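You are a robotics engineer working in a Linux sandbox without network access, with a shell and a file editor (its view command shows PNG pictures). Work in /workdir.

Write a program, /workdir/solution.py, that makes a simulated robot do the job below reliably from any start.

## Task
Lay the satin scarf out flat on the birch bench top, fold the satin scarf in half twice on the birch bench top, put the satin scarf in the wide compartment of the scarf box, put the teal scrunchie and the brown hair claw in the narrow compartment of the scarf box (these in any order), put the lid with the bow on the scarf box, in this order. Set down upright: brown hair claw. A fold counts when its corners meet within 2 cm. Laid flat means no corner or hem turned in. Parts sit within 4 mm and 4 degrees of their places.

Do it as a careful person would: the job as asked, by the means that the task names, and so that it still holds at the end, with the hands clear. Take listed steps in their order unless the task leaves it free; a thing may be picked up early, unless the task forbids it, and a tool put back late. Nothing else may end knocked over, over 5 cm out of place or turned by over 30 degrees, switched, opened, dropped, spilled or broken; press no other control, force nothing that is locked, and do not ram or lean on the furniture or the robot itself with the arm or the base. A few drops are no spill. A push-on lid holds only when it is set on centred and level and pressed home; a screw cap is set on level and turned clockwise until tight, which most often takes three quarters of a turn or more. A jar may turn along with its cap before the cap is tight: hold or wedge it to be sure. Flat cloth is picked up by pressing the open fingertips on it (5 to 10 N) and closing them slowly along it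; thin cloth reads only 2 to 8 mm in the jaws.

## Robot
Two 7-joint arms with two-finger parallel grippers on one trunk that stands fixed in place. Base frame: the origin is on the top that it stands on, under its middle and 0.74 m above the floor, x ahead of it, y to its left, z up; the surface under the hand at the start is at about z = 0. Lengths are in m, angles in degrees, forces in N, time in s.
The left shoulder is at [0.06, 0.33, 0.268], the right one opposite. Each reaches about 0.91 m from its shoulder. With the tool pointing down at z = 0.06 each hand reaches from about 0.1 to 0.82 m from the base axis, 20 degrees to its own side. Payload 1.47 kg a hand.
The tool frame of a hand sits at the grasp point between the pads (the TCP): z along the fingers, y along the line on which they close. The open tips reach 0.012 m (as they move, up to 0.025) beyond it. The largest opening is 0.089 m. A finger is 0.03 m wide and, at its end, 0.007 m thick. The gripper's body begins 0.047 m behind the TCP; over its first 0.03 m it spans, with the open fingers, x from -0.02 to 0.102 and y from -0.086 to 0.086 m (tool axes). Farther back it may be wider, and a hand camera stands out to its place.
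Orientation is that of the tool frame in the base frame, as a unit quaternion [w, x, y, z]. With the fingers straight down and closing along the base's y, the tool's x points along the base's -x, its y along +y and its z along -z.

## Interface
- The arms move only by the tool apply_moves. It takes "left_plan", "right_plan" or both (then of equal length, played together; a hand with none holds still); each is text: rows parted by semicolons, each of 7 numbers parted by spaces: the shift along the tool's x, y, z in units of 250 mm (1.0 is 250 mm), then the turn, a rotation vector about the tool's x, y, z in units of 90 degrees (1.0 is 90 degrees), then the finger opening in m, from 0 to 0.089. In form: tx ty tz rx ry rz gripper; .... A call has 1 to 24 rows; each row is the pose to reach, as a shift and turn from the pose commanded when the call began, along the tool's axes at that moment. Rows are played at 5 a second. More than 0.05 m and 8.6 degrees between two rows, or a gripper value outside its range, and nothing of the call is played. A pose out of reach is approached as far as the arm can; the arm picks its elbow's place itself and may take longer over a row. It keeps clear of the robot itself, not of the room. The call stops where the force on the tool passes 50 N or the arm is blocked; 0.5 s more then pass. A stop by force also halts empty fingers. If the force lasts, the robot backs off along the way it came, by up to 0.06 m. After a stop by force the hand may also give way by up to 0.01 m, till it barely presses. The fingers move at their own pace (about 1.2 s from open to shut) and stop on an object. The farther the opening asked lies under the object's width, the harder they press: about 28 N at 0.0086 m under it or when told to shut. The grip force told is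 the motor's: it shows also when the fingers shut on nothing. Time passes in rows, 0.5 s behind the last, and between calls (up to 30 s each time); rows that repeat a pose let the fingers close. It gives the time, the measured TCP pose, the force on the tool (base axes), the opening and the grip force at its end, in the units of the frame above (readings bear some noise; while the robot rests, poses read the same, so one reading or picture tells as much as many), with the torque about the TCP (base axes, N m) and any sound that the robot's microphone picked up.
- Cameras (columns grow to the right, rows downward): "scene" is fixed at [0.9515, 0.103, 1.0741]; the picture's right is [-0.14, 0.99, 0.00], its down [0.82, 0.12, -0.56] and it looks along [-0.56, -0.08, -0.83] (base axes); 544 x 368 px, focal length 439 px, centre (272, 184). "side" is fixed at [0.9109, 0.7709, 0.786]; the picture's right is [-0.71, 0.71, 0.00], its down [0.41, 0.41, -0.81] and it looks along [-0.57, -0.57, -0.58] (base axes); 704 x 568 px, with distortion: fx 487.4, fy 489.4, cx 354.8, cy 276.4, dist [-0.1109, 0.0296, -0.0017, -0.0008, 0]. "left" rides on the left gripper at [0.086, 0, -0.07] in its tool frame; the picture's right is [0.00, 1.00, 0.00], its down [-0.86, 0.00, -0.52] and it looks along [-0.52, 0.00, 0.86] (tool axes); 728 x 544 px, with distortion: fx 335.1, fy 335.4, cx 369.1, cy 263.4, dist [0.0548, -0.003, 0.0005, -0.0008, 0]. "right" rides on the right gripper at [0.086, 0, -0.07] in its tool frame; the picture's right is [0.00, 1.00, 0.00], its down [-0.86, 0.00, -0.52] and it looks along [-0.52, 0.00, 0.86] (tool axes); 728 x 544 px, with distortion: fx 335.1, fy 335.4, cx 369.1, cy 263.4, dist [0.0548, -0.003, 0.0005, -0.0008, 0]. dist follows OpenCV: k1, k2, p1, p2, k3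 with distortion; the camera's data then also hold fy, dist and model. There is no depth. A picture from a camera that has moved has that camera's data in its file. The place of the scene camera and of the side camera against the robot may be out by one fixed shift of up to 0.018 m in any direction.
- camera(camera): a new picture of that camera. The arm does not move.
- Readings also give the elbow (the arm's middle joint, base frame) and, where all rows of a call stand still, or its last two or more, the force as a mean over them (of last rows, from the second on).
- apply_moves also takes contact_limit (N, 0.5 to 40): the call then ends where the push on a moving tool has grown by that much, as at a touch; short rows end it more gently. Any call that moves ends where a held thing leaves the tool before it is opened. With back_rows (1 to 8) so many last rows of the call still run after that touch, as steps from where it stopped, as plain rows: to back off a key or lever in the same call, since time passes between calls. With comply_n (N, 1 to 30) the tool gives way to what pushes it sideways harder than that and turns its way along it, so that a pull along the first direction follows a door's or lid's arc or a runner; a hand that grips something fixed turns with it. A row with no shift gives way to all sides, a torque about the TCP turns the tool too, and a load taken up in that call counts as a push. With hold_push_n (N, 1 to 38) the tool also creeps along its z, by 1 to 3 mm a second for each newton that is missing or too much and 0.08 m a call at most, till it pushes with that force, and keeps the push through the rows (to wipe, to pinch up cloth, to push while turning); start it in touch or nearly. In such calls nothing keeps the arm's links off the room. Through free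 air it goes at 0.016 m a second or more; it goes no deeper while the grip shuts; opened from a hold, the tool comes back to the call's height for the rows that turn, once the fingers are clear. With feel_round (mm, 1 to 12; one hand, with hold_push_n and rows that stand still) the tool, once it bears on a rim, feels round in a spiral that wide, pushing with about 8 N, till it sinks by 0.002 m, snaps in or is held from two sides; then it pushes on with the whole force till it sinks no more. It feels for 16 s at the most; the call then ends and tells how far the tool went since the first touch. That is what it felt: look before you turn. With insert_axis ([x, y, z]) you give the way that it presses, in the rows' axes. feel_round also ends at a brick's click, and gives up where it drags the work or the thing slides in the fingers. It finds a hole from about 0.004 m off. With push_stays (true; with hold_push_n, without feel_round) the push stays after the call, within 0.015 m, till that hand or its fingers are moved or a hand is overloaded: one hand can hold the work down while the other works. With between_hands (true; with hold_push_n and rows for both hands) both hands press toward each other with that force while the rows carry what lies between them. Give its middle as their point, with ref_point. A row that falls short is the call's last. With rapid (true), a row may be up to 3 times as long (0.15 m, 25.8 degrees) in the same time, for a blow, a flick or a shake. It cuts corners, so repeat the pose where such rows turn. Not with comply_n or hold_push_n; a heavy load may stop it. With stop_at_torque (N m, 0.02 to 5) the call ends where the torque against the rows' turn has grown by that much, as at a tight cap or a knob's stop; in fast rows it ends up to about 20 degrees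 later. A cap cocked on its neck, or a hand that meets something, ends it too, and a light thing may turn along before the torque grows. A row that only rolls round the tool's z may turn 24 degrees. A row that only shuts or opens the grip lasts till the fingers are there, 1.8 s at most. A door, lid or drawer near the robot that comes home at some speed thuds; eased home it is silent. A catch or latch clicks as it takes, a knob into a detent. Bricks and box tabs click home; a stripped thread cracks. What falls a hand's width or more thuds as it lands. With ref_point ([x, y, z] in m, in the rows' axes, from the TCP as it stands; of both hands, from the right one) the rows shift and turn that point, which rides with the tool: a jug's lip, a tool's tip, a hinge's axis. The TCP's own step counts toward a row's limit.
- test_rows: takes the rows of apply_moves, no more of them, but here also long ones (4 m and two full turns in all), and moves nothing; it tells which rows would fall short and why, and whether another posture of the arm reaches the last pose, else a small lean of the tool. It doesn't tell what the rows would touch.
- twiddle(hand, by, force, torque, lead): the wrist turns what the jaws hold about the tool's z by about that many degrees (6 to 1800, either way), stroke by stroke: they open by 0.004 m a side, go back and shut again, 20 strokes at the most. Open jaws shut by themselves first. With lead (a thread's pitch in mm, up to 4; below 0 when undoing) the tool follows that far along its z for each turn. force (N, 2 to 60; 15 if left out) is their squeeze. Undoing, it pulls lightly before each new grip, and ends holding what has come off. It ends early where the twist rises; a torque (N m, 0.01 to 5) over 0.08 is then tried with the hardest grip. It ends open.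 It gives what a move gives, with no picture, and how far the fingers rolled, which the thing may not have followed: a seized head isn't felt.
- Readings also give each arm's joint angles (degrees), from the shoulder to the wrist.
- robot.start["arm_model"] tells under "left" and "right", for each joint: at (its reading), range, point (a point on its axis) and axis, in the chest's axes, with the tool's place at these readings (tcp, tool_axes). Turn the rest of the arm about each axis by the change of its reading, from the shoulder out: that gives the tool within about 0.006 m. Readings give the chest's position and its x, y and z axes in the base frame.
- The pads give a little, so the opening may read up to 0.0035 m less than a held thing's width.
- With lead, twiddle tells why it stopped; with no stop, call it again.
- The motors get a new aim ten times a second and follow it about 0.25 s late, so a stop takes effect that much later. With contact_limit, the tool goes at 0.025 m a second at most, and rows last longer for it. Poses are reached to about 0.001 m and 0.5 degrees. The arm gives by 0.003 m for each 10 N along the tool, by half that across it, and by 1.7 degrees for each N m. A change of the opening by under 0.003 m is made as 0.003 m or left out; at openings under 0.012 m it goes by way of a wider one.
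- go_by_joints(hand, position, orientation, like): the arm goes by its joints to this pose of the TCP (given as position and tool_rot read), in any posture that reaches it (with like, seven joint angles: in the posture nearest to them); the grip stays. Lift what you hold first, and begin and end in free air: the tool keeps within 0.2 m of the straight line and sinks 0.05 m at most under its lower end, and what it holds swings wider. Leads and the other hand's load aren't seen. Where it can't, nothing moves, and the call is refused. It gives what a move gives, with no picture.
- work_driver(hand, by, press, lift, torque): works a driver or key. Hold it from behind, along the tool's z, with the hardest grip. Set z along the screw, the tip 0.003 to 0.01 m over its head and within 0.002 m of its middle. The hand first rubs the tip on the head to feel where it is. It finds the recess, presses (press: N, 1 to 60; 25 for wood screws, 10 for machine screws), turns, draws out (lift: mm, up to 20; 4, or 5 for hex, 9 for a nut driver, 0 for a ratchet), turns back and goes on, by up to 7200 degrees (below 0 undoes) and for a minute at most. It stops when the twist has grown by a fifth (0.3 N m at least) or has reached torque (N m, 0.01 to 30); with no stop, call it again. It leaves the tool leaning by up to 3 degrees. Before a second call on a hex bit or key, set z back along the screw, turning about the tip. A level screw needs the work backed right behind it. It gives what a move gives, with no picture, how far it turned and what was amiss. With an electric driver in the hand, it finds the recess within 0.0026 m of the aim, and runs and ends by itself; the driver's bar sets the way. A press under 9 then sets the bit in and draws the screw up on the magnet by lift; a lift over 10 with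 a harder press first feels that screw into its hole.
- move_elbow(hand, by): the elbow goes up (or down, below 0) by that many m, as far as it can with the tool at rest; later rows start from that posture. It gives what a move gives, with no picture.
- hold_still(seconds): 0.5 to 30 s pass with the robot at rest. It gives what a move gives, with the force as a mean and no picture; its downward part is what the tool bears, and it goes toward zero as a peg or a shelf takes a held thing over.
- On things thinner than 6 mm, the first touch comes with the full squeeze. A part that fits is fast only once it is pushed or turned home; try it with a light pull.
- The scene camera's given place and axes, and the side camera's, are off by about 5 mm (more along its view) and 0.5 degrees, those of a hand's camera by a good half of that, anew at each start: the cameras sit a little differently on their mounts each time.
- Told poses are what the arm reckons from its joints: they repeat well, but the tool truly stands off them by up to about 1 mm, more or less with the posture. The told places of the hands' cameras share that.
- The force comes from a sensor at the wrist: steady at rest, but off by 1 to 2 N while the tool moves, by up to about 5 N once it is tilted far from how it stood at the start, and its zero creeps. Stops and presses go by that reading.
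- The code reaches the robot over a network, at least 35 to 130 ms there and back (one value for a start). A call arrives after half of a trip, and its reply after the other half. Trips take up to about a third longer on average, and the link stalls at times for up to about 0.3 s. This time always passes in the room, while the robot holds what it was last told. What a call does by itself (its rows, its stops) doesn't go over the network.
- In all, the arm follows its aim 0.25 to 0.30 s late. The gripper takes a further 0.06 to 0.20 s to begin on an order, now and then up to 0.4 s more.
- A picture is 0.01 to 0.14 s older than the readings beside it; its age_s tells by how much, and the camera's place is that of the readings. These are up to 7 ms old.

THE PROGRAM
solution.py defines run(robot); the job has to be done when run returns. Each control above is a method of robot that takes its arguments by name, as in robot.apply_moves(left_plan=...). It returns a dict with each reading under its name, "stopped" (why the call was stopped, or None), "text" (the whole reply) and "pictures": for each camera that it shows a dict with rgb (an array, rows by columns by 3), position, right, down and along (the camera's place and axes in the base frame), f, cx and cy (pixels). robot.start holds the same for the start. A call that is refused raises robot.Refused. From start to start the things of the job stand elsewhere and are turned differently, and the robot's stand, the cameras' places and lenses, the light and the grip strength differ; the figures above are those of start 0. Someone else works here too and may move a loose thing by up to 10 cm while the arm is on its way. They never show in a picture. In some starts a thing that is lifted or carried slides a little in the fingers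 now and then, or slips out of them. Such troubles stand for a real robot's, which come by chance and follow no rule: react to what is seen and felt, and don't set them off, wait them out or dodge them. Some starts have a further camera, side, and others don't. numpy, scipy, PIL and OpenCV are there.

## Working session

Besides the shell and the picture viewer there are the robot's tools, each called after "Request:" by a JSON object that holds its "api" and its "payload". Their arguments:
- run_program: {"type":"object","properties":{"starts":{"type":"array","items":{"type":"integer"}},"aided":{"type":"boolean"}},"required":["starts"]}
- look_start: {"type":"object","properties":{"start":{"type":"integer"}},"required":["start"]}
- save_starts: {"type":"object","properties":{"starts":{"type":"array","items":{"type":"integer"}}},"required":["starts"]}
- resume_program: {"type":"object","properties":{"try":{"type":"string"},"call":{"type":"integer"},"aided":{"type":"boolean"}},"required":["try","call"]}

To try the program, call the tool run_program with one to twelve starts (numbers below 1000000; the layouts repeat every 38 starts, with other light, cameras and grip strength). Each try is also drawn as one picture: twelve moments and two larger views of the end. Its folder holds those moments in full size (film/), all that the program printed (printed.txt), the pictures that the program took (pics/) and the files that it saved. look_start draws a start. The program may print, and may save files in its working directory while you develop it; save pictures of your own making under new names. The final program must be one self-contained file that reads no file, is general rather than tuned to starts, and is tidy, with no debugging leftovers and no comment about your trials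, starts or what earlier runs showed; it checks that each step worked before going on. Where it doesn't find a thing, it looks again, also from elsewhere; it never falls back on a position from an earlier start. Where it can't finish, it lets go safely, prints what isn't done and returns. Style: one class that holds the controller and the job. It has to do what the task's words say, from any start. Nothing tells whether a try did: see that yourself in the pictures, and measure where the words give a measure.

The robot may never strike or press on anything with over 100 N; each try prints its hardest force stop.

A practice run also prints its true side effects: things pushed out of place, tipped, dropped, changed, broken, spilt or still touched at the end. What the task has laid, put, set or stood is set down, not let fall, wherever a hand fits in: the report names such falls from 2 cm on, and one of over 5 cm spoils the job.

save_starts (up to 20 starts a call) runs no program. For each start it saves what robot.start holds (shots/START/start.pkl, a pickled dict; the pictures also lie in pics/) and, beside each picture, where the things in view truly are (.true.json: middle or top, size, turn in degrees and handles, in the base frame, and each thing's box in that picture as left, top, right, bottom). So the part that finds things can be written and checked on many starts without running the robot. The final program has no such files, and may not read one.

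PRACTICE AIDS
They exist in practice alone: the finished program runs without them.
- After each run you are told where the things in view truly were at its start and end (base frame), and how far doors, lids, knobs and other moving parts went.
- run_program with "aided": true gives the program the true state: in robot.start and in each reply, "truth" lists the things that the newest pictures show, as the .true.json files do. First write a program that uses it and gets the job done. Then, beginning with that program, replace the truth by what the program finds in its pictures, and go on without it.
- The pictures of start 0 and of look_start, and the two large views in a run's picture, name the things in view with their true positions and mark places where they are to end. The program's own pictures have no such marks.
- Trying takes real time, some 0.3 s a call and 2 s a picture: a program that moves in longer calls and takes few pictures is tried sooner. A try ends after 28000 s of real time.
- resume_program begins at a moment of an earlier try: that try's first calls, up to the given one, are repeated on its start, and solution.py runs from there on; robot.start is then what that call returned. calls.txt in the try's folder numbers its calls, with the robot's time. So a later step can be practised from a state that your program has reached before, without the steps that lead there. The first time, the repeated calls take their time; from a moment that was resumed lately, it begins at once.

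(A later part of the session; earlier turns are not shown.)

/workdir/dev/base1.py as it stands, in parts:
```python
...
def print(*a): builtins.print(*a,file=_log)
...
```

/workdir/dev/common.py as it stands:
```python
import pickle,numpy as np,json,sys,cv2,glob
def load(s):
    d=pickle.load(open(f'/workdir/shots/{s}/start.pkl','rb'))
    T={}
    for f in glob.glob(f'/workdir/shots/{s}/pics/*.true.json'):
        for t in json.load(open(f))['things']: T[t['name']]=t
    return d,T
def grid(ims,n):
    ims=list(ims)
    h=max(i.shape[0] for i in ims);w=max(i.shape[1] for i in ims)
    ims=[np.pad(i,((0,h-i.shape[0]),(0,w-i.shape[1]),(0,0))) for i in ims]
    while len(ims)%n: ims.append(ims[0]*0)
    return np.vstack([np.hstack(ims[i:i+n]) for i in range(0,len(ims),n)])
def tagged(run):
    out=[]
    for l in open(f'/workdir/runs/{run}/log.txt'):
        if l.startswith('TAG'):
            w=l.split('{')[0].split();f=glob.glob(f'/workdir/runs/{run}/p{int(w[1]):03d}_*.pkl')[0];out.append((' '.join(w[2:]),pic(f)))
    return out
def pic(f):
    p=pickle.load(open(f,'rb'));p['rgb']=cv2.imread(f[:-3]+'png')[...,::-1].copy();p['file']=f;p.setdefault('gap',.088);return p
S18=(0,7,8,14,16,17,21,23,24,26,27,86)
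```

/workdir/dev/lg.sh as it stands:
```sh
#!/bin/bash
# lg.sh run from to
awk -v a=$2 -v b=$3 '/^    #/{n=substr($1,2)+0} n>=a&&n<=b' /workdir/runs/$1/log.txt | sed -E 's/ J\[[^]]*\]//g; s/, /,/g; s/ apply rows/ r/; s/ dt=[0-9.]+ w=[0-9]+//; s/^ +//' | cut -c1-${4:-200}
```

```bash
cd /workdir/dev; cat tg.py; ./lg.sh 026_start712 0 200 170 | cut -c1-170 | tail -50; python3 tg.py 026 under,held,hang,after 3 640
```

```text
import sys
from common import *
# tg.py runprefix tagprefix ncols width
ims=[]
for d in sorted(glob.glob(f'/workdir/runs/{sys.argv[1]}*')):
    r=d.split('/')[-1]
    for tag,p in tagged(r):
        if any(tag.startswith(t) for t in sys.argv[2].split(',')):
            im=p['rgb'][...,::-1].copy();k=float(sys.argv[4])/im.shape[1];im=cv2.resize(im,None,fx=k,fy=k,interpolation=cv2.INTER_AREA)
            cv2.putText(im,r[4:]+' '+tag,(3,14),0,.5,(0,0,255),1);ims.append(im)
g=grid(ims,int(sys.argv[3]));cv2.imwrite('m.png',g);print(len(ims),g.shape)
pic 1 scene [[0.573,0.08,0.001],[0.569,0.077,0.0],[0.567,0.078,0.008],[0.577,0.073,0.004]] 0.26 0.023
#2 r 6 {'rapid': True} t=168 |l [0.476,0.045,0.496] F[0.4,-1.4,-1.0] gap 0.0885/0.0 |r [0.404,-0.49,0.146] F[-0.1,-0.4,-0.1] gap 0.0879/0.0
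pic 3 left [[0.573,0.08,0.001],[0.569,0.077,0.0],[0.567,0.078,0.008],[0.577,0.073,0.004]] 0.26 0.023
TAG 3 before
#4 r 10 {'rapid': True} t=171 |l [0.378,-0.017,0.176] F[0.4,0.8,-1.3] gap 0.036/0.0 |r [0.433,-0.074,0.112] F[-0.2,0.0,0.4] gap 0.0363/0.1
#5 move_ rows 1 {'hand': 'left','by': 0.3} t=172 |l [0.377,-0.017,0.176] F[0.2,0.7,-1.5] gap 0.036/0.1 |r [0.433,-0.074,0.112] F[-0.2,0.0,0.2] gap 0.0363/0.1
! 5 left hand out of reach,approached as far as the arm can: row 1
#6 r 3  t=174 |r [0.416,-0.075,0.078] F[-0.4,-0.1,0.1] gap 0.0393/0.1
#7 r 2  t=175 |r [0.416,-0.075,0.043] F[-0.2,-0.5,0.2] gap 0.0393/0.0
#8 r 4 {'contact_limit': 14} t=176 |r [0.418,-0.074,0.028] F[-0.2,-0.5,5.4] gap 0.0396/0.3
#9 r 1  t=177 |r [0.418,-0.074,0.028] F[-0.1,-0.4,6.4] gap 0.0399/1.2
#10 r 1  t=178 |r [0.419,-0.074,0.028] F[-0.8,-1.3,11.1] gap 0.0405/1.9
#11 r 9  t=180 |r [0.438,-0.072,0.029] F[-1.3,-0.5,11.6] gap 0.0039/7.4
#12 r 2  t=181 |r [0.435,-0.073,0.037] F[0.2,0.2,-0.4] gap 0.0024/3.5
#13 r 6  t=183 |l [0.378,-0.017,0.092] F[0.1,1.1,-1.6] gap 0.0648/0.1 |r [0.42,-0.074,0.068] F[-0.2,0.2,0.0] gap 0.0024/3.2
#14 r 8 {'contact_limit': 10} t=187 |l [0.431,-0.013,0.046] F[-0.1,0.9,-1.6] gap 0.0648/0.1
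pic 15 left [[0.558,0.074,0.001],[0.554,0.071,0.0],[0.55,0.071,0.008],[0.563,0.066,0.003]] 0.22 0.063
TAG 15 under
pic 16 scene [[0.558,0.074,0.001],[0.554,0.071,0.0],[0.55,0.071,0.008],[0.563,0.066,0.003]] 0.22 0.063
TAG 16 under
#17 r 8  t=190 |l [0.418,-0.014,0.037] F[1.2,0.7,-1.3] gap 0.0024/7.0
#18 r 1  t=191 |l [0.418,-0.014,0.037] F[1.3,0.6,-1.1] gap 0.0024/6.6
#19 r 1  t=192 |r [0.421,-0.074,0.068] F[-0.3,-0.2,0.1] gap 0.0297/0.0
#20 r 7 {'rapid': True} t=194 |r [0.403,-0.491,0.146] F[-0.4,-0.3,0.1] gap 0.0297/0.0
pic 21 left [[0.556,0.076,0.001],[0.552,0.073,0.0],[0.529,0.08,0.008],[0.561,0.067,0.003]] 0.24 0.056
TAG 21 held
#22 r 21  t=199 |l [0.462,0.4,0.257] F[0.1,0.3,-0.4] gap 0.0024/7.0
pic 23 scene [[0.396,0.408,0.089],[0.392,0.401,0.095],[0.4,0.442,0.122],[0.397,0.414,0.092]] 0.08 0.282
TAG 23 hang
#24 r 10  t=202 |l [0.449,0.303,0.132] F[0.2,0.4,-0.2] gap 0.0024/6.7
! 24 left hand out of reach,approached as far as the arm can: row 7 (row 7: joint 3,7 at its end (1 is at the shoulder); short by 0.01 m and 1.0 degrees)
#25 r 2  t=203 |r [0.401,-0.541,0.145] F[0.1,0.1,-0.3] gap 0.0879/0.0
#26 r 1 {'rapid': True} t=204 |r [0.404,-0.49,0.146] F[0.2,-0.3,-0.3] gap 0.0879/0.1
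#27 r 22  t=205 |l [0.454,0.294,0.164] F[0.4,0.1,-0.2] gap 0.0024/7.2
! 27 left hand out of reach,approached as far as the arm can: row 2 (row 2: joint 3,7 at its end (1 is at the shoulder); short by 0.035 m and 1.0 degrees)
#28 r 10  t=206 |l [0.456,0.286,0.16] F[0.2,0.0,0.0] gap 0.0024/6.8
! 28 left hand out of reach,approached as far as the arm can: row 1 (row 1: joint 3,7 at its end (1 is at the shoulder); short by 0.023 m and 1.0 degrees)
#29 r 1  t=208 |l [0.456,0.286,0.16] F[0.3,0.0,0.1] gap 0.0504/0.0 |r [0.404,-0.491,0.146] F[0.3,-0.3,0.0] gap 0.0501/0.0
#30 r 3 {'rapid': True} t=210 |l [0.404,0.49,0.146] F[0.3,0.3,0.2] gap 0.0504/0.0 |r [0.404,-0.491,0.146] F[0.2,-0.4,-0.1] gap 0.0501/0.0
#31 move_ rows 1 {'hand': 'left','by': 0.3} t=211 |l [0.405,0.49,0.146] F[0.5,0.3,0.3] gap 0.0504/0.0 |r [0.404,-0.491,0.146] F[0.2,-0.4,0.0] gap 0.0501/0.1
! 31 left hand out of reach,approached as far as the arm can: row 1
#32 go_by rows 1 {'hand': 'left','position': [0.40459695907392695,0.4905949394614658,0.2],'orientation': [3.3730481980981516e-17,0.5508605747300527,0.83459728444806,5.110
#33 r 8 {'rapid': True} t=218 |l [0.453,-0.047,0.157] F[0.4,1.7,0.5] gap 0.0885/0.0 |r [0.404,-0.491,0.146] F[-0.1,-0.3,0.0] gap 0.0501/0.1
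pic 34 left [[0.385,0.295,0.005],[0.377,0.272,0.004],[0.399,0.313,0.004],[0.385,0.295,0.006]] 0.17 0.088
TAG 34 after
END t=218 wall=236
5 (956, 1920, 3)
```

View /workdir/dev/m.png

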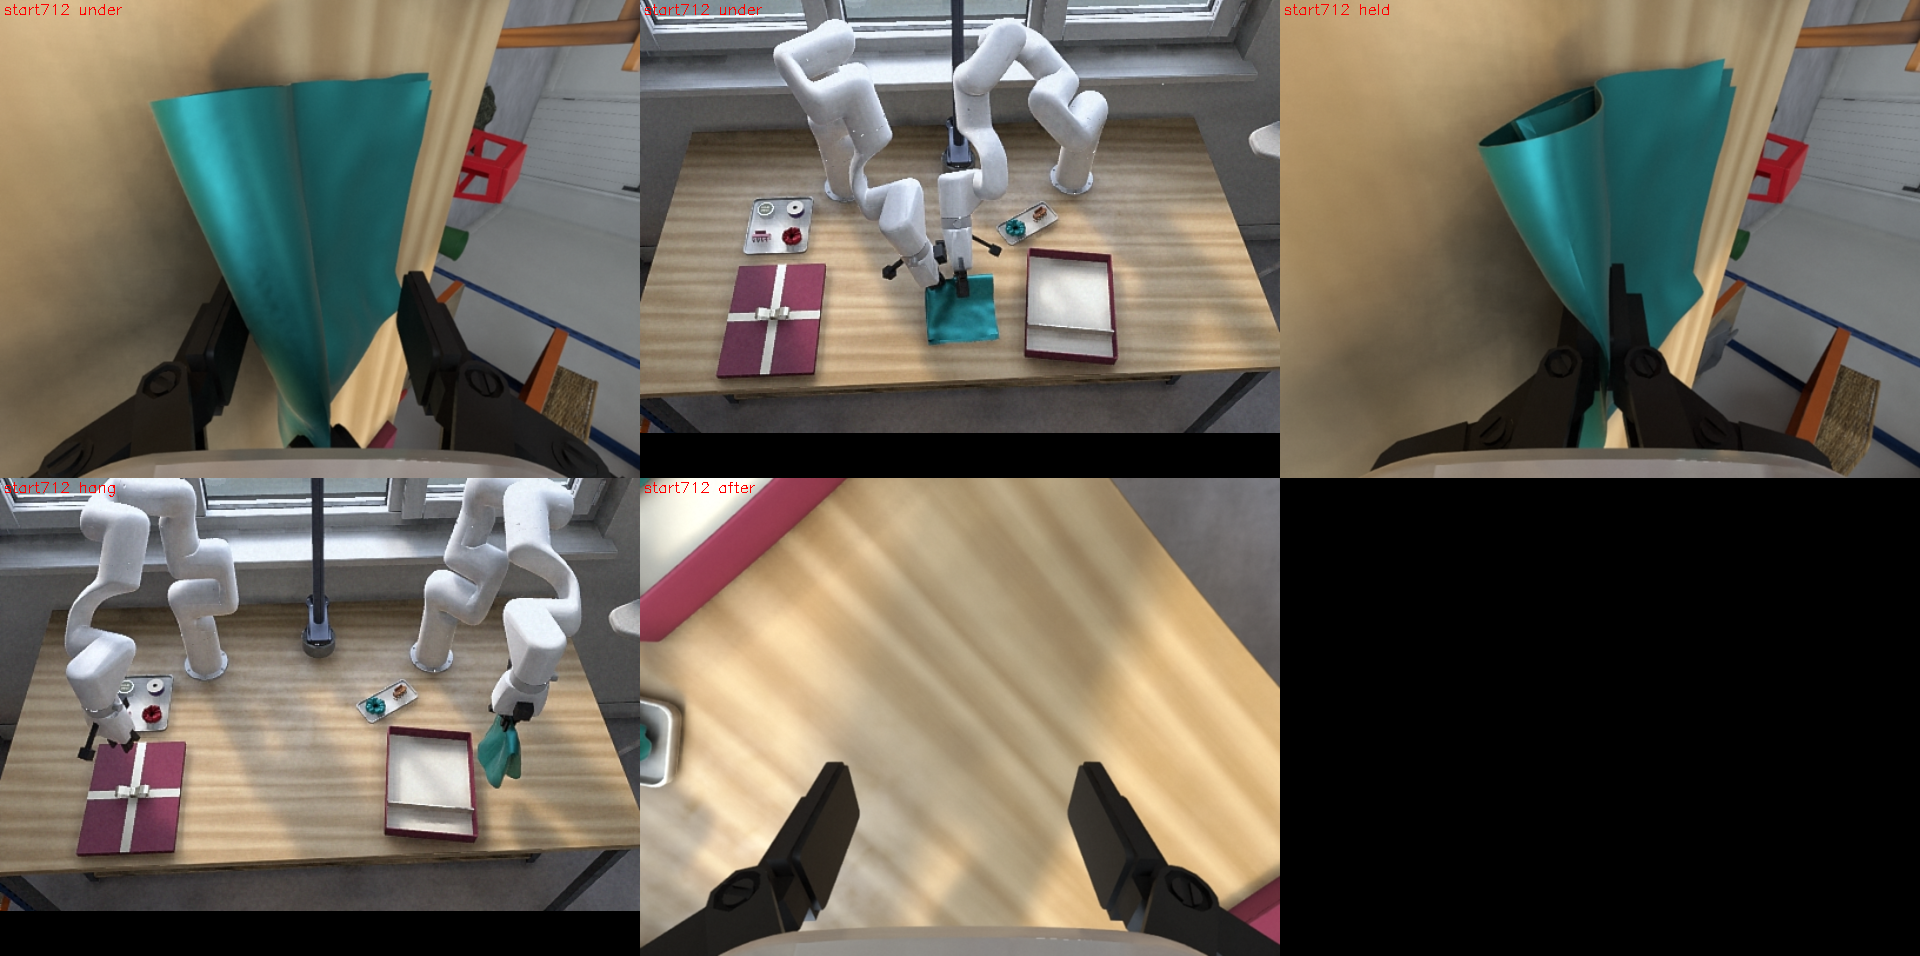

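```bash
cd /workdir/dev; cat src/f_cloth.py; for v in 020 023 024; do echo "=== $v"; sed -n '/goes into the box/,/def box_scarf/p' src_$v/g_fold.py; done
```

```text
    # ---- Handling cloth. A grip is a place and the way along the jaws that points into the cloth.

    @staticmethod
    def pinch_poses(place, inward, lean_cost=0.06):
        """Poses, with their costs, that pinch at a place; the hand may lean about the line of its jaws."""
        ridge = leftward(inward)
        return [(lean_cost * abs(lean), pose(place - np.sign(lean) * 0.6 * TIP_HALF_WIDTH * ridge,
                                             TIP_HALF_WIDTH * np.sin(np.radians(abs(lean))), heading(ridge), lean * ridge))
                for lean in (0, 9, -9, 18, -18)]

    def go_over(self, poses):
        self.travel({hand: shifted(poses[hand], z=CLEAR_HEIGHT) for hand in poses}, BITE)

    def press_down(self, poses, push):
        """Set the fingertips on a surface with a given force."""
        self.move({hand: shifted(poses[hand], z=0.015) for hand in poses})
        unloaded = {hand: self.force(hand)[2] for hand in poses}
        self.move({hand: shifted(poses[hand], z=-GIVE * push) for hand in poses}, step=0.005, contact_limit=push + 4)
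        for _ in range(3):
            deeper = {hand: min(GIVE * (push + unloaded[hand] - self.force(hand)[2]),
                                self.aim[hand][2] - poses[hand][2] + GIVE * push + 0.003) for hand in poses}
            if max(map(abs, deeper.values())) < 2 * GIVE:
                break
            self.move({hand: shifted(self.aim[hand], z=-deeper[hand]) for hand in poses})

    def pinch(self, poses, bite, tries=1, sweep=np.zeros(2), push=PINCH_PUSH):
        """Pinch up cloth at the given poses; gives the hands that hold some.

        With a sweep, one finger stays put and pins the cloth while the other goes that way and ploughs it up.
        """
        starts = {hand: shifted(poses[hand], -sweep * bite / 2) for hand in poses}
        self.move({hand: shifted(starts[hand], z=0.05) for hand in poses}, openings={hand: bite for hand in poses}, rest=1)
        empty = list(poses)
        for attempt in range(tries):
            if attempt:
                bite += 0.016
                self.set_jaws(empty, bite)
            self.press_down({hand: shifted(starts[hand], z=tip_reach(bite) - tip_reach(0)) for hand in empty}, push)
            self.slide_jaws(empty, np.r_[np.arange(bite - 0.004, 0.01, -0.004), 0, 0], sweep)
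            jammed = [hand for hand in empty if self.gap(hand) > 0.006]
            if jammed:
                self.slide_jaws(jammed, np.array([0.02, 0.02, 0, 0, 0]), twist=4)
            self.move({hand: shifted(self.aim[hand], z=0.014) for hand in empty}, step=0.007)
            empty = [hand for hand in poses if not self.holding([hand])]
            if not empty:
                break
        return self.holding(poses)

    def slide_jaws(self, hands, openings, sweep=np.zeros(2), twist=0.6):
        """Take the jaws through openings while their tips stay on the surface, working them to and fro a little."""
        first = self.opening[hands[0]]
        rises = tip_reach(np.maximum(openings, 0.018)) - tip_reach(max(first, 0.018)) - 0.0003
        steps = np.array([pose(sweep * (first - opening) / 2, rise, twist * (-1) ** row * (row < len(openings) - 2))
                          for row, (opening, rise) in enumerate(zip(openings, rises))])
        if not self.play({hand: self.aim[hand] + steps for hand in hands}, {hand: openings for hand in hands}):
            self.set_jaws(hands, openings[-1])

    def holding(self, hands):
        return [hand for hand in hands if 0.0009 < self.gap(hand) < 0.02]

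    def let_go(self, outward, opening):
        """Open the jaws low over the cloth, giving the bite back outward, and rise."""
        steps = ((0.15, 0), (0.35, 0), (0.5, 0), (0.6, 0.005), (0.6, 0.02), (0.6, 0.05), (0.6, CLEAR_HEIGHT))
        rows = {hand: [shifted(self.aim[hand], share * out * opening, z) for share, z in steps]
                for hand, out in outward.items()}
        if not self.play(rows, {hand: opening for hand in outward}):
            self.set_jaws(outward, opening)

    def carry_path(self, hand, grip, middle, lay, stretch=1.0):
        """From a grip, up till the cloth hangs free, round to the start of the lay, and down so that it trails out."""
        hanging = np.r_[1 + 0.015 / lay.hang, 0.9, 0.72, 0.5, 0.045 / lay.hang, 0]
        behind = lay.hang * hanging + lay.drag * hanging**3
        lifted = np.linspace(middle, self.scarf_place, 3)
        middles = np.vstack([lifted[1:], np.linspace(lifted[-1], lay.end - behind[0] * lay.ahead, 5)[1:],
                             lay.end - behind[:, None] * lay.ahead])
        heights = np.r_[lay.top / 2, [lay.top] * 5, np.maximum(lay.hang * hanging, 0.007) + lay.floor]
        turns = lay.turn * np.r_[0, np.linspace(0, 1, 5), [1] * 6]
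        aside = stretch * length(grip[:2] - middle)
        outward = way(heading(grip[:2] - middle) + turns)
        places = middles + aside * outward
        leans = self.easy_lean(hand, places, heights) + outward * (aside > 0.02) * 380 * over(0.09, aside)
        leans[-2:] += lay.lean * lay.ahead
        return np.vstack([grip, shifted(grip, z=CLEAR_HEIGHT), np.c_[places, heights, grip[3] + turns, leans]])

    def plan_carry(self, grips, lays):
        """The cost, the grip poses by hand and the lay that are easiest, from a list of (cost, lay)."""
        middle = np.mean([grip[0] for grip in grips.values()], axis=0)
        best = (np.inf, None, None)
        for cost, lay in sorted(lays, key=lambda entry: entry[0]):
            if cost < best[0]:
                strain, paths = self.easiest({hand: [(extra, self.carry_path(hand, grip, middle, lay))
                                                     for extra, grip in self.pinch_poses(*grips[hand])] for hand in grips})
                if cost + strain < best[0]:
                    best = (cost + strain, {hand: path[0] for hand, path in paths.items()}, lay)
        return best

    def carry(self, poses, lay, stretch=0.98, taut=False, opening=BITE):
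        """Carry the pinched cloth, lay it down and let go. False if a hand lost it or fell short on the way."""
        middle = np.mean([grip[:2] for grip in poses.values()], axis=0)

        def follow(first, last, **options):
            paths = {hand: self.carry_path(hand, poses[hand], middle, lay, stretch)[first:last] for hand in poses}
            return self.holding(poses) == list(poses) and self.move(paths, **options)

        going = True
        if taut:
            going = follow(2, 4, step=0.04, rest=2)
            if going:
                stretch = self.pull_taut() / length(poses["left"][:2] - poses["right"][:2])
        if going and follow(4 if taut else 2, 8, step=0.04) and follow(8, -1) and self.holding(poses) == list(poses):
            follow(-1, None, contact_limit=10)
            self.let_go({hand: self.along_jaws(hand, lay.ahead) for hand in poses}, opening)
            self.scarf_place = lay.end - lay.ahead * (lay.hang / 2 - 0.015)
            self.fold_ways = [angle + lay.turn for angle in self.fold_ways]
            return True
        self.put_cloth_down()
        return False

    def pull_taut(self):
        """Part the hands till the hem between them is straight; gives a width at which it is just slack."""
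        def between():
            return self.aim["left"][:2] - self.aim["right"][:2]

        def tension():
            return (self.force("right") - self.force("left"))[:2] @ unit(between()) / 2

        for _ in range(2):
            room = SCARF - 0.06 - length(between())
            if tension() > 0.8 or room < 0.003 or len(self.holding(HANDS)) < 2:
                break
            self.move({hand: shifted(self.aim[hand], SIDE[hand] * unit(between()) * room / 2) for hand in HANDS},
                      step=0.003, contact_limit=1.5)
        return length(between()) - (0.004 + 0.0008 * tension()) * (tension() > 0.8)

    def diagonal_lays(self, inward):
        """The lays that trail the scarf from one corner across the work area."""
        lays = []
        for ahead in way(self.work_turn + np.arange(45, 360, 90)):
            turn = wrap(heading(-ahead) - heading(inward))
            lay = Lay(self.work_place + 0.2 * ahead, ahead, np.clip(turn, -90, 90), 0.36, 0.46)
            lays.append((0.004 * abs(turn), lay))
        return lays

    def put_cloth_down(self):
        """Lay down whatever cloth is still held, in the work area if the arms get there."""
        hands = self.holding(HANDS)
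        if len(hands) == 1 and self.aim[hands[0]][2] > 0.03:
            hand, other = hands[0], OTHER[hands[0]]
            away = unit(self.aim[other][:2] - self.aim[hand][:2])
            self.move({other: shifted(self.aim[other], 0.05 * away)}, openings={other: OPEN})
            self.play({other: self.route(other, self.rest_pose(other))}, rapid=True)
            self.scarf_place = self.aim[hand][:2]
            paths = [self.carry_path(hand, self.aim[hand], self.scarf_place, lay._replace(turn=0))[4:]
                     for _, lay in self.diagonal_lays(away)]
            self.move({hand: min(paths, key=lambda path: self.strain({hand: path}))})
        if hands and self.aim[hands[0]][2] > 0.03:
            shift = self.work_place - np.mean([self.aim[hand][:2] for hand in hands], axis=0)
            self.move({hand: shifted(self.aim[hand], shift, 0.02 - self.aim[hand][2]) for hand in hands})
        self.set_jaws(HANDS, 0.05)
        self.scarf_place = self.work_place

    # ---- Laying the scarf flat

    @staticmethod
    def pairs_of(tips, outline):
        """Pairs of tips, in anticlockwise order, with the doubt that they are the two ends of one hem."""
        pairs = []
        for one, other in itertools.permutations(tips, 2):
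            apart = length(one[2] - other[2])
            arc = np.roll(outline, -one[1], axis=0)[:(other[1] - one[1]) % len(outline)]
            if 0.13 < apart < SCARF + 0.02 and len(arc) < len(outline) / 2:
                bulge = over(cross(arc - one[2], unit(other[2] - one[2])), 0.008).mean()
                doubts = np.minimum(sorted([one[0], other[0]]), 2.5)
                pairs.append((doubts @ (1, 0.6) + 9 * over(SCARF - 0.015, apart) + bulge / 0.02, one, other))
        return sorted(pairs, key=lambda pair: pair[0])

    def room_to_pinch(self, place, inward):
        return self.room(place + np.c_[[0.015, 0.06]] * inward).min() > 0.013

    def plan_spread(self, tips):
        """Plan to hang the scarf from one tip, or two in anticlockwise order, and lay it out with the same face up."""
        grips = [(place + GRIP_DEPTH * inward, inward) for _, _, place, inward in tips]
        if len(tips) == 1:
            lays = self.diagonal_lays(grips[0][1])
        else:
            lays = []
            for ahead in way(self.work_turn + np.arange(0, 360, 90)):
                turn = wrap(heading(-ahead) - heading(leftward(grips[1][0] - grips[0][0])))
                lays.append((0.003 * abs(turn), Lay(self.work_place + 0.148 * ahead, ahead, turn, 0.325, 0.42)))
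        return min((self.plan_carry(dict(zip(hands, grips)), lays) for hands in (HANDS, HANDS[::-1])),
                   key=lambda plan: plan[0])

    def spread_once(self, outline, picture, unrest):
        tips = [tip for tip in self.tips_of(outline, picture) if self.room_to_pinch(tip[2], tip[3])][:9]
        choices = self.pairs_of(tips, outline)[:7] + [(6 + tip[0], tip) for tip in tips[:4]]
        choices = [(doubt + unrest * self.chance.random(), chosen) for doubt, *chosen in choices]
        best = (np.inf,)
        for doubt, chosen in sorted(choices, key=lambda choice: choice[0]):
            if doubt < best[0]:
                strain, poses, lay = self.plan_spread(chosen)
                if strain < MAX_STRAIN and doubt + strain / 4 < best[0]:
                    best = (doubt + strain / 4, chosen, poses, lay)
        if len(best) > 1:
            self.spread(*best[1:])
        return len(best) > 1

    def spread(self, tips, poses, lay):
        slack = len(tips) == 2 and length(tips[0][2] - tips[1][2]) < SCARF - 0.015
        self.go_over(poses)
        if self.pinch(poses, BITE + 0.006 * slack, 2) == list(poses):
            self.carry(poses, lay, taut=slack)
        else:
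            self.set_jaws(poses, BITE)

    def shake_out(self, outline):
        """Hang the scarf from a light pinch of its top layer, so that folds fall open, and trail it over the work area."""
        middle, plans = outline.mean(axis=0), []
        loose_side, self.fold_ways = way(self.fold_ways).sum(axis=0), []
        for place in self.chance.choice(outline, 30):
            inward = unit(middle - place)
            grip = (place + 0.045 * inward, inward)
            if abs(self.room(grip[0][None])[0]) > 0.03 and self.behind_edge(grip[0]) > 0.04:
                for hand in HANDS:
                    strain, poses, lay = self.plan_carry({hand: grip}, self.diagonal_lays(inward))
                    if strain < 2 * MAX_STRAIN:
                        plans.append((strain + self.chance.random() - 60 * (place - middle) @ loose_side, poses, lay))
        if not plans:
            raise Unfinished("the scarf is out of reach")
        _, poses, lay = min(plans, key=lambda plan: plan[0])
        self.go_over(poses)
        if self.pinch(poses, 0.03, 2, push=5):
            self.carry(poses, lay)

    def lay_flat(self):
        widest, fruitless = 0, 0
        for attempt in itertools.count():
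            outline, picture = self.look_at_scarf()
            if self.work_area_taken(picture):
                self.make_room()
                outline, picture = self.look_at_scarf()
            if self.lies_flat(outline) and self.plan_fold(self.corners_of(outline), 1)[0] < 3 * MAX_STRAIN:
                return outline
            if attempt == 12 or self.state["time_s"] > PATIENCE:
                raise Unfinished("the scarf does not lie flat")
            area = self.area(outline)
            fruitless = fruitless + 1 if area < min(1.05 * widest, 0.65 * SCARF**2) else 0
            widest = max(widest, area)
            if self.fold_ways or fruitless == 2 or not self.spread_once(outline, picture, min(0.4 * over(attempt, 2), 1.5)):
                self.shake_out(outline)
                widest = 0

=== 020
    # ---- The folded scarf goes into the box, hanging from the middle of its last crease.

    def plan_boxing(self, crease, inward):
        lays = []
        for ahead in way(self.places["box"][3] + np.arange(0, 360, 90)):
            turn = wrap(heading(-ahead) - heading(inward))
            lays.append((0.003 * abs(turn), Lay(self.in_box(WIDE_MIDDLE) + 0.07 * ahead, ahead, turn, 0.16, 0.23, 0.007)))
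        return self.plan_carry({"left": (crease + 0.016 * inward, inward)}, lays)

    def lift_into_box(self, outline, inward):
        corners = self.corners_of(outline)
        sides = np.roll(corners, -1, axis=0) - corners
        edge = np.argmax(leftward(sides) @ inward)
        inward = leftward(unit(sides[edge]))
        _, poses, lay = self.plan_boxing(corners[edge] + sides[edge] / 2, inward)
        if self.pinch(poses, 0.028, floor=0.001, sweep=inward, push=10):
            self.carry(poses, lay, opening=0.016)

    def box_scarf(self):
=== 023
    # ---- The folded scarf goes into the box, hanging from the middle of its last crease.

    def plan_boxing(self, crease, inward):
        hang, lays = SCARF / 2 - CREASE_DEPTH + 0.008, []
        for ahead in way(self.places["box"][3] + np.arange(0, 360, 90)):
            turn = wrap(heading(-ahead) - heading(inward))
            end = self.in_box(WIDE_MIDDLE) + (hang - SCARF / 4 + 0.003) * ahead
            lays.append((0.003 * abs(turn), Lay(end, ahead, turn, hang, 0.23, FLOOR + 0.003, 10)))
        return self.plan_carry({"left": (crease + CREASE_DEPTH * inward, inward)}, lays)

    def lift_into_box(self, outline):
        corners = self.corners_of(outline)
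        sides = np.roll(corners, -1, axis=0) - corners
        edge = np.argmax(leftward(sides) @ way(self.fold_ways[-1]))
        inward = leftward(unit(sides[edge]))
        _, poses, lay = self.plan_boxing(corners[edge] + sides[edge] / 2, inward)
        ploughing = {hand: poses[hand] + pose((0, 0), 0.001, 0, -CREASE_LEAN * inward) for hand in poses}
        if self.pinch(ploughing, CREASE_BITE, sweep=inward, push=12):
            self.carry(poses, lay, opening=0.016)

    def box_scarf(self):
=== 024
    # ---- The folded scarf goes into the box, hanging from the middle of its last crease.

    def plan_boxing(self, crease, inward):
        hang, lays = SCARF / 2 - CREASE_DEPTH + 0.008, []
        for ahead in way(self.places["box"][3] + np.arange(0, 360, 90)):
            turn = wrap(heading(-ahead) - heading(inward))
            end = self.in_box(WIDE_MIDDLE) + (hang - SCARF / 4 + 0.003) * ahead
            lays.append((0.003 * abs(turn), Lay(end, ahead, turn, hang, 0.23, FLOOR + 0.003, 10)))
        return self.plan_carry({"left": (crease + CREASE_DEPTH * inward, inward)}, lays)

    def lift_into_box(self, outline):
        corners = self.corners_of(outline)
        sides = np.roll(corners, -1, axis=0) - corners
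        edge = np.argmax(leftward(sides) @ way(self.fold_ways[-1]))
        crease, inward = corners[edge] + sides[edge] / 2, leftward(unit(sides[edge]))
        _, poses, lay = self.plan_boxing(crease, inward)
        (hand, grip), = poses.items()
        self.travel({hand: shifted(grip, z=CLEAR_HEIGHT)}, BITE)
        poses = {hand: shifted(grip, self.hem_offset(self.picture(hand), crease, -inward, 0.008))}
        if self.plough(poses, inward, CREASE_DEPTH, 4):
            self.carry(poses, lay, opening=0.016)

    def box_scarf(self):
```

```bash
cd /workdir/dev; cat src/a_head.py src/b_arm.py
```

```text
"""Spread a scarf, fold it twice, box it with a scrunchie and a hair claw, and put the lid on.

A hand pose is six numbers: the place of the shut fingertips, the heading of the tool's x axis (the side of
its camera) in degrees, and the level vector, in degrees, by which the wrist leans from over the tips.
"""
import itertools
from collections import namedtuple

import cv2
import numpy as np
from scipy import ndimage
from scipy.optimize import least_squares
from scipy.spatial.transform import Rotation

HANDS = ("left", "right")
SIDE = {"left": 1, "right": -1}
OTHER = {"left": "right", "right": "left"}

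# The robot
OPEN = 0.088
TIP = 0.026
TIP_HALF_WIDTH = 0.012
CAMERA = np.array([0.086, 0.0, -0.07 - TIP])
SIGHT = np.array([-0.342, 0.0, 0.94])
UPPER_ARM, FOREARM, FOREARM_KINK, WRIST_OFFSET, WRIST_TO_TIP = 0.2977, 0.3512, 12.75, 0.076, 0.273
HAND_BALLS = np.array([
    [0, 0, -0.025, 0.022], [0, 0.04, -0.09, 0.028], [0, -0.04, -0.09, 0.028], [0, 0.02, -0.14, 0.04],
    [0, -0.02, -0.14, 0.04], [0, 0, -0.2, 0.052], [0, 0, -0.27, 0.052], [0.086, 0, -0.105, 0.026],
    [0.055, 0, -0.14, 0.02], [-0.048, 0, -0.16, 0.028]])
REST_JOINTS = [-25, -15, 0, 138, 0, 56]
GIVE = 0.0003
CLEAR_HEIGHT = 0.085
MAX_STRAIN = 6.0
PATIENCE = 850

# The things
SCARF = 0.35
BITE = 0.036
GRIP_DEPTH = 0.036
PINCH_PUSH = 7
PLOUGH_PUSH = 10
PLOUGH_LEAN = {1: 1.5, 2: 2.5, 4: 0.5}
PLOUGH_DEPTH = {1: 0.034, 2: 0.04, 4: 0.028}
FOLD_INSET = 0.019
FOLD_ARC = [(0, 0), (0.1, 0.15), (0.5, 0.565), (0.58, 0.505), (0.75, 0.32), (0.92, 0.12)]
PAY_OUT_OPENING = 0.028
CREASE_LIFT = 0.04
SCOOP_OPENING = 0.065
SCOOP_DEPTH = 0.028
SIZE = {"box": np.array([0.290, 0.216, 0.042]), "lid": np.array([0.2245, 0.2985, 0.0175])}
WALL, FLOOR, BEVEL, DIVIDER, RIBBON, SKIRT = 0.0033, 0.004, 0.001, 0.0695, 0.023, 0.014
WIDE_MIDDLE, NARROW_MIDDLE = -0.037, 0.106
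JAWS_FOR = {"lid": 0.05, "claw": 0.05, "scrunchie": 0.085}
GRIP_HEIGHT = {"lid": 0.02, "claw": 0.005, "scrunchie": 0.005}

# The bench and its map
BENCH_DEPTH = 0.835
CELL = 0.005
MAP = np.moveaxis(np.mgrid[-0.2:1.0:CELL, -0.9:0.95:CELL], 0, -1)

# How hanging cloth is laid: where the grips end, the way they go, by how much the cloth is turned on the way,
# how far it hangs, how high it is carried, how high the surface lies, how the hands lean at the end,
# and how far the cloth is dragged so that its hems trail.
Lay = namedtuple("Lay", "end ahead turn hang top floor lean drag", defaults=[0.0, 0.0, 0.03])


class Unfinished(Exception):
    """A step of the job could not be done."""


def unit(v):
    v = np.asarray(v, float)
    return v / np.maximum(np.linalg.norm(v, axis=-1, keepdims=True), 1e-9)


def length(v):
    return np.linalg.norm(v, axis=-1)


def dot(a, b):
    return np.sum(a * b, axis=-1)


def cross(a, b):
    return a[..., 0] * b[..., 1] - a[..., 1] * b[..., 0]


def heading(v):
    v = np.asarray(v)
    return np.degrees(np.arctan2(v[..., 1], v[..., 0]))


def way(angle):
    return np.stack([np.cos(np.radians(angle)), np.sin(np.radians(angle))], axis=-1)


def leftward(v):
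    return np.stack([-v[..., 1], v[..., 0]], axis=-1)


def wrap(angle, period=360):
    return (angle + period / 2) % period - period / 2


def over(value, limit):
    return np.maximum(value - limit, 0)


def pose(xy, z, yaw, lean=(0, 0)):
    return np.array([xy[0], xy[1], z, yaw, lean[0], lean[1]], float)


def shifted(hand_pose, xy=(0, 0), z=0.0):
    return hand_pose + pose(xy, z, 0)


def tip_reach(opening):
    """The fingers swing on an arc: how far their tips stand out at an opening."""
    return np.sqrt(0.055**2 - (opening / 2 - 0.009) ** 2)


def oblong(middles, turn, size):
    """Places spread over oblongs of a size."""
    own = np.mgrid[-0.5:0.5:7j, -0.5:0.5:7j].reshape(2, -1).T * size
    return np.asarray(middles)[..., None, :] + own @ way([turn, turn + 90])


def outside(places, middle, turn, size):
    """How far places lie outside an oblong."""
    return (np.abs((places - middle) @ way([turn, turn + 90]).T) - np.divide(size, 2)).max(axis=-1)


class ScarfJob:
    """The controller of both arms, and the job."""

    def __init__(self, robot):
        self.robot = robot
        self.state = robot.start
        chest = np.array(self.state["chest position"])
        self.shoulder = {h: chest + self.state["arm_model"][h]["point"][0] for h in HANDS}
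        self.aim = {h: self.measured(h) for h in HANDS}
        self.opening = {h: OPEN for h in HANDS}
        self.mount = {name: np.zeros(6) for name in HANDS + ("scene",)}
        self.chance = np.random.default_rng(0)
        self.unrest = 0.0
        self.places = {}
        self.front_edge = None
        self.clearance = None
        self.work_place = self.scarf_place = np.array([0.4, 0.0])
        self.work_turn = 0.0
        self.fold_ways = []

    # ---- The arms' geometry

    @staticmethod
    def rotation(poses):
        poses = np.asarray(poses)
        zero = np.zeros(poses.shape[:-1])
        lean = Rotation.from_rotvec(np.stack([-poses[..., 5], poses[..., 4], zero], axis=-1), degrees=True)
        return lean * Rotation.from_euler("ZX", np.stack([poses[..., 3], zero + 180], axis=-1), degrees=True)

    def bearing(self, hand, place):
        return heading(np.asarray(place)[..., :2] - self.shoulder[hand][:2])

    def measured(self, hand):
        w, x, y, z = self.state[hand + "_tool_rot"]
        turn = Rotation.from_quat([x, y, z, w])
        along = turn.apply([0, 0, 1])
        tip = self.state[hand + "_position"] + TIP * along
        lean = -unit(along[:2]) * heading([-along[2], length(along[:2])])
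        yaw = heading((Rotation.from_rotvec([lean[1], -lean[0], 0], degrees=True) * turn).apply([1, 0, 0]))
        near = self.bearing(hand, tip) + SIDE[hand] * self.state[hand + "_joint angles"][6]
        return pose(tip, tip[2], near + wrap(yaw - near), lean)

    def arm_shape(self, hand, poses):
        """Balls that enclose hand and forearm, and how awkward each pose is for the arm with its elbow up."""
        axes = self.rotation(poses).as_matrix()
        along, shoulder = axes[:, :, 2], self.shoulder[hand]
        flange = poses[:, :3] - WRIST_TO_TIP * along
        outward = unit((flange - shoulder) * [1, 1, 0])
        forearm = outward
        for _ in range(3):
            offset = forearm + 0.5 * outward
            offset = unit(offset - dot(offset, along)[:, None] * along)
            wrist = flange - WRIST_OFFSET * offset
            reach, line = length(wrist - shoulder), unit(wrist - shoulder)
            upward = unit([0, 0, 1] - line[:, 2:] * line)
            rise = np.arccos(np.clip((reach**2 + FOREARM**2 - UPPER_ARM**2) / (2 * reach * FOREARM), -1, 1))[:, None]
            elbow = wrist - FOREARM * (line * np.cos(rise) - upward * np.sin(rise))
            rise = rise + np.radians(FOREARM_KINK)
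            forearm = line * np.cos(rise) - upward * np.sin(rise)
        bend = np.degrees(np.arctan2(dot(forearm, offset), dot(forearm, along)))
        roll = np.abs(poses[:, 3] - heading(outward))
        centres = np.concatenate([poses[:, None, :3] + np.einsum("nij,kj->nki", axes, HAND_BALLS[:, :3]),
                                  np.linspace(wrist, elbow, 5, axis=1)[:, :4]], axis=1)
        radii = np.r_[HAND_BALLS[:, 3], [0.058] * 4]
        to_trunk = (length(centres[..., :2]) - radii).min(axis=1)
        girth = radii[:-4] + 0.05 * (centres[:, :-4, 2] > 0.17)
        to_bases = np.min([(length(centres[:, :-4, :2] - base[:2]) - girth).min(axis=1)
                           for base in self.shoulder.values()], axis=0)
        to_wall = BENCH_DEPTH - np.maximum((self.behind_edge(centres[..., :2]) + radii).max(axis=1),
                                           self.behind_edge(elbow[:, :2]))
        strain = (20 * over(reach, 0.59) + 600 * over(reach, 0.632) + 10 * over(0.23, reach) + 300 * over(0.17, reach)
                  + 0.05 * over(20, bend) + 0.3 * over(5, bend) + 0.02 * over(roll, 100) + 0.4 * over(roll, 155)
                  + 20 * over(dot(shoulder - elbow, outward), 0.07) + 500 * over(0.067, poses[:, 2] + axes[:, 2] @ CAMERA)
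                  + 300 * over(0.075, to_trunk) + 300 * over(0.09, to_bases) + 200 * over(0.06, to_wall))
        return centres, radii, strain

    def easy_lean(self, hand, place, z):
        """The lean that brings a far place within reach, or keeps the wrist clear of the robot at a near one."""
        outward = place - self.shoulder[hand][:2]
        far = np.sqrt(0.59**2 - np.minimum(z, 0.5) ** 2) + WRIST_OFFSET
        lean = 200 * over(0.26, length(outward)) - np.minimum(200 * over(length(outward), far), 55)
        return unit(outward) * lean[..., None] + unit(place) * 200 * over(0.2, length(place))[..., None]

    def along_jaws(self, hand, towards):
        """The level direction of the line of the jaws, in the sense nearer to the given one."""
        line = leftward(way(self.aim[hand][3]))
        return line if line @ towards > 0 else -line

    def strain(self, paths):
        """How awkward paths of equal length, by hand, are at their worst, nearness of the arms included."""
        shapes = [self.arm_shape(hand, np.atleast_2d(path)) for hand, path in paths.items()]
        total = sum(shape[2].max() for shape in shapes)
        return total + self.crowding(*shapes).max() if len(shapes) == 2 else total

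    @staticmethod
    def crowding(one, other):
        gap = (length(one[0][:, :, None] - other[0][:, None]) - one[1][:, None] - other[1]).min(axis=(1, 2))
        return 30 * over(0.03, gap) + 600 * over(0.012, gap)

    def easiest(self, choices):
        """From lists of (cost, path) by hand, the paths that go best together, and their strain.

        The jaws are the same after half a turn, so each path is also tried that way round.
        """
        short_lists = []
        for hand, options in choices.items():
            rated = []
            for cost, path in options:
                path = np.atleast_2d(path)
                roll = np.mean(path[:, 3] - self.bearing(hand, path))
                for wanted in (wrap(roll), wrap(roll + 180)):
                    turned = path + pose((0, 0), 0, wanted - roll)
                    shape = self.arm_shape(hand, turned)
                    detour = 0.001 * abs(turned[0, 3] - self.aim[hand][3]) + self.unrest * (self.chance.random() - 0.5)
                    rated.append((cost + detour + shape[2].max(), turned, shape))
            short_lists.append(sorted(rated, key=lambda entry: entry[0])[:12])
        best, idle = (np.inf, None), [self.resting_shape(hand) for hand in HANDS if hand not in choices]
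        for group in itertools.product(*short_lists):
            cost = sum(entry[0] for entry in group)
            if cost < best[0]:
                cost += self.crowding(*[entry[2] for entry in group], *idle).max()
            if cost < best[0]:
                best = (cost, {hand: entry[1] for hand, entry in zip(choices, group)})
        return best

    # ---- Moving

    def force(self, hand):
        return np.array(self.state.get(hand + "_mean force", self.state[hand + "_wrist_force"]))

    def gap(self, hand):
        return self.state[hand + "_finger_gap"]

    def rows_text(self, hand, poses, openings):
        start = self.rotation(self.aim[hand])
        turns = self.rotation(poses)
        shifts = poses[:, :3] - turns.apply([0, 0, TIP]) - self.aim[hand][:3] + start.apply([0, 0, TIP])
        rows = np.c_[start.inv().apply(shifts) / 0.25, (start.inv() * turns).as_rotvec(degrees=True) / 90, openings]
        return "; ".join(" ".join(f"{value:.5f}" for value in row) for row in rows)

    def play(self, rows, openings=None, **options):
        """Play rows of poses, by hand. True if the hands got to the end of them."""
        count = len(next(iter(rows.values())))
        rows = {hand: np.array(poses) for hand, poses in rows.items()}
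        openings = {hand: np.broadcast_to((openings or {}).get(hand, self.opening[hand]), count) for hand in rows}
        for part in np.array_split(np.arange(count), -(-count // 24)):
            plans = {hand + "_plan": self.rows_text(hand, rows[hand][part], openings[hand][part]) for hand in rows}
            self.state = self.robot.apply_moves(**plans, **options)
            arrived = not self.state["stopped"]
            for hand in rows:
                wanted, now = rows[hand][part[-1]], self.measured(hand)
                miss = length(now[:3] - wanted[:3]) + 0.002 * length(now[3:] - wanted[3:])
                miss -= 0.0006 * length(self.force(hand))
                self.opening[hand] = openings[hand][part[-1]]
                self.aim[hand] = now if self.state["stopped"] or "hold_push_n" in options or miss > 0.003 else wanted
                arrived = arrived and (miss < 0.012 or "hold_push_n" in options)
            if not arrived:
                return False
        return True

    def move(self, paths, step=0.035, openings=None, rest=0, **options):
        """Go in straight lines through poses, by hand, in steps of a row."""
        keys = {hand: np.vstack([self.aim[hand], path]) for hand, path in paths.items()}
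        legs = np.array([np.diff(path, axis=0) for path in keys.values()])
        counts = np.maximum(length(legs[..., :3]) / step, (np.abs(legs[..., 3]) + length(legs[..., 4:])) / 8.4)
        counts = np.maximum(np.ceil(counts.max(axis=0)), 1).astype(int)
        rows = {hand: np.vstack([np.linspace(a, b, n + 1)[1:] for a, b, n in zip(path, path[1:], counts)]
                                + [path[-1]] * rest) for hand, path in keys.items()}
        return self.play(rows, openings, **options)

    def set_jaws(self, hands, opening):
        for _ in range(3):
            if self.play({hand: [self.aim[hand]] for hand in hands}, {hand: opening for hand in hands}):
                break

    def rest_pose(self, hand, roll=0.0):
        return pose(self.shoulder[hand][:2] + 0.38 * way(25 * SIDE[hand]), 0.12, 25 * SIDE[hand] + roll)

    def resting_shape(self, hand):
        return self.arm_shape(hand, self.rest_pose(hand)[None])

    def route(self, hand, goal):
        """Long rows to a pose: up clear of the things, then round the shoulder."""
        def leg(start, end):
            count = max(length(end[:3] - start[:3]) / 0.075, (abs(end[3] - start[3]) + length(end[4:] - start[4:])) / 22)
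            return np.linspace(start, end, int(count) + 2)

        rise = self.aim[hand][None]
        if rise[0, 2] < CLEAR_HEIGHT - 0.01:
            place = rise[0, :2]
            rise = leg(rise[0], pose(place, CLEAR_HEIGHT, rise[0, 3], self.easy_lean(hand, place, CLEAR_HEIGHT)))
        rows = leg(rise[-1], goal)
        ends = rows[[0, -1], :2] - self.shoulder[hand][:2]
        rows[:, :2] = self.shoulder[hand][:2] + (np.linspace(*length(ends), len(rows))[:, None]
                                                 * way(np.linspace(*heading(ends), len(rows))))
        rows[1:-1, 0] = np.maximum(rows[1:-1, 0], np.sqrt(over(0.22**2, rows[1:-1, 1] ** 2)))
        return np.vstack([rise[1:], rows[1:]])

    def travel(self, goals, opening=OPEN):
        """Bring empty hands to poses through the air; a hand without a goal gets out of the way."""
        openings = {hand: opening for hand in goals}
        goals = {hand: goals.get(hand, self.rest_pose(hand)) for hand in HANDS}
        for tolerated in (1, MAX_STRAIN, np.inf):
            if not any(map(self.wound_up, HANDS)) and self.play_apart(goals, openings, tolerated):
                return
            self.withdraw({hand: self.rest_pose(hand, goal[3] - self.bearing(hand, goal)) for hand, goal in goals.items()})
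        raise Unfinished("the arms cannot get to where they are needed")

    def wound_up(self, hand):
        joints = self.state[hand + "_joint angles"]
        return max(abs(joints[2]), abs(joints[4])) > 85 or joints[5] < 0

    def withdraw(self, goals):
        """Bring both hands to poses at the side; an arm that is stuck or wound up goes by its joints."""
        self.play_apart(goals)
        for hand, goal in goals.items():
            if length(self.aim[hand][:3] - goal[:3]) > 0.02:
                self.play({hand: self.route(hand, goal)}, rapid=True)
        for hand, goal in goals.items():
            if self.wound_up(hand) or length(self.aim[hand][:3] - goal[:3]) > 0.02:
                self.state = self.robot.go_by_joints(
                    hand=hand, position=shifted(goal, z=0.08)[:3].tolist(),
                    orientation=np.roll(self.rotation(goal).as_quat(), 1).tolist(),
                    like=REST_JOINTS + [float(SIDE[hand] * (goal[3] - self.bearing(hand, goal)))])
                self.aim[hand] = self.measured(hand)

    def raise_elbows(self):
        """An elbow drifts sideways as its hand turns; bring it back up, clear of the wall and the other arm."""
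        for hand in HANDS:
            flange = self.aim[hand][:3] - self.rotation(self.aim[hand]).apply([0, 0, WRIST_TO_TIP])
            if abs(cross(way(self.bearing(hand, flange)), self.state[hand + "_elbow"] - self.shoulder[hand])) > 0.06:
                self.state = self.robot.move_elbow(hand=hand, by=0.3)

    def play_apart(self, goals, openings=None, tolerated=np.inf):
        """Go to both goals together or, where the arms would meet, one after the other. True if the hands got there."""
        routes, timings = {hand: self.route(hand, goals[hand]) for hand in HANDS}, []
        for waits in ({}, {"left": len(routes["right"])}, {"right": len(routes["left"])}):
            count = max(waits.get(hand, 0) + len(routes[hand]) for hand in HANDS)
            rows = {hand: np.vstack([self.aim[hand]] * waits.get(hand, 0) + [routes[hand]]
                                    + [routes[hand][-1]] * count)[:count] for hand in HANDS}
            crowding = self.crowding(*[self.arm_shape(hand, rows[hand]) for hand in HANDS])
            timings.append((crowding.max() - crowding[-1] + 0.7 * bool(waits), rows))
        crowding, rows = min(timings, key=lambda timing: timing[0])
        if crowding > tolerated:
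            return False
        arrived = self.play(rows, openings, rapid=True)
        self.raise_elbows()
        return arrived
```

```bash
cd /workdir/dev; for d in ../runs/025* ../runs/024*; do echo $d; grep -o 'XFER.*' $d/printed.txt | cut -c1-330; done; sed -n 1,80p e17.py | grep -n -i -A6 'xfer' | cut -c1-260; python3 - <<'E'
import glob,json,numpy as np
R={}
for f in glob.glob('/workdir/shots/*/pics/*scene.true.json'):
    s=int(f.split('/')[3]);T=json.load(open(f))
    T=T if isinstance(T,list) else T.get('things',T)
    for t in T:
        if t['name'].startswith('wide'): R[s%38]=(np.round(t['top'][:2],2).tolist(),round(t['yaw']),round(float(np.hypot(t['top'][0]-.06,t['top'][1]+.33)),2))
print(sorted(R.items(),key=lambda e:e[1][2]))
E
```

```text
../runs/025_start611
../runs/025_start612
../runs/025_start615
../runs/025_start638
../runs/025_start657
../runs/025_start665
../runs/025_start672
../runs/025_start679
../runs/025_start700
../runs/025_start708
../runs/025_start712
../runs/025_start719
../runs/024_start570
../runs/024_start571
../runs/024_start572
../runs/024_start573
../runs/024_start576
../runs/024_start579
../runs/024_start580
../runs/024_start582
../runs/024_start587
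../runs/024_start589
../runs/024_start591
../runs/024_start594
43:        log('XFER #%d'%s.robot.n,s.snap(s.u));super().lift_into_box(o);s.u=way(s.fold_ways[-1]);s.o=None
44-    def is_folded(s,o,n):
45-        r=super().is_folded(o,n);c=s.corners_of(o);e=s.errs()[[1,5][n-1]];name='box' if s.o is None else 'fold%d'%n
46-        log('ERR',r,mm(e),mm(length(c-np.roll(c,1,0))),round(s.area(o)*2**n/.1225,2),s.snap(s.u,s.o))
47-        log('TAG',s.robot.n,'over_'+name,mm(e))
48-        if r and len(s.fold_ways)==n:
49-            k=c[np.argsort(-c@way(s.fold_ways).sum(0))[:3-n]].mean(0)
[(16, ([0.43, 0.18], 96, 0.62)), (33, ([0.44, 0.2], 97, 0.65)), (29, ([0.47, 0.17], 174, 0.65)), (37, ([0.42, 0.21], 95, 0.65)), (8, ([0.5, 0.16], -124, 0.66)), (10, ([0.45, 0.22], 91, 0.67)), (1, ([0.42, 0.25], 99, 0.68)), (5, ([0.51, 0.19], -88, 0.69)), (30, ([0.54, 0.16], -176, 0.69)), (15, ([0.45, 0.24], 91, 0.69)), (32, ([0.45, 0.23], 91, 0.69)), (4, ([0.44, 0.25], 81, 0.69)), (6, ([0.45, 0.25], 94, 0.7)), (14, ([0.56, 0.16], 144, 0.7)), (35, ([0.45, 0.27], 96, 0.71)), (0, ([0.53, 0.21], -81, 0.71)), (28, ([0.44, 0.26], 82, 0.71)), (27, ([0.44, 0.28], 98, 0.72)), (7, ([0.52, 0.22], -75, 0.72)), (31, ([0.5, 0.24], -7, 0.72)), (20, ([0.47, 0.26], -2, 0.72)), (18, ([0.51, 0.23], -94, 0.72)), (9, ([0.44, 0.3], 80, 0.73)), (36, ([0.61, 0.16], 37, 0.73)), (13, ([0.53, 0.27], -179, 0.76)), (34, ([0.62, 0.19], -32, 0.76)), (3, ([0.46, 0.34], 90, 0.78)), (17, ([0.67, 0.17], -47, 0.79)), (19, ([0.52, 0.3], -178, 0.79)), (12, ([0.63, 0.24], 59, 0.8)), (23, ([0.59, 0.3], 43, 0.82)), (21, ([0.65, 0.24], 49, 0.82)), (25, ([0.52, 0.36], 7, 0.83)), (22, ([0.63, 0.27], 38, 0.83)), (26, ([0.68, 0.26], 38, 0.86)), (2, ([0.52, 0.4], -1, 0.86)), (11, ([0.53, 0.39], 6, 0.86)), (24, ([0.61, 0.33], 40, 0.86))]
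```

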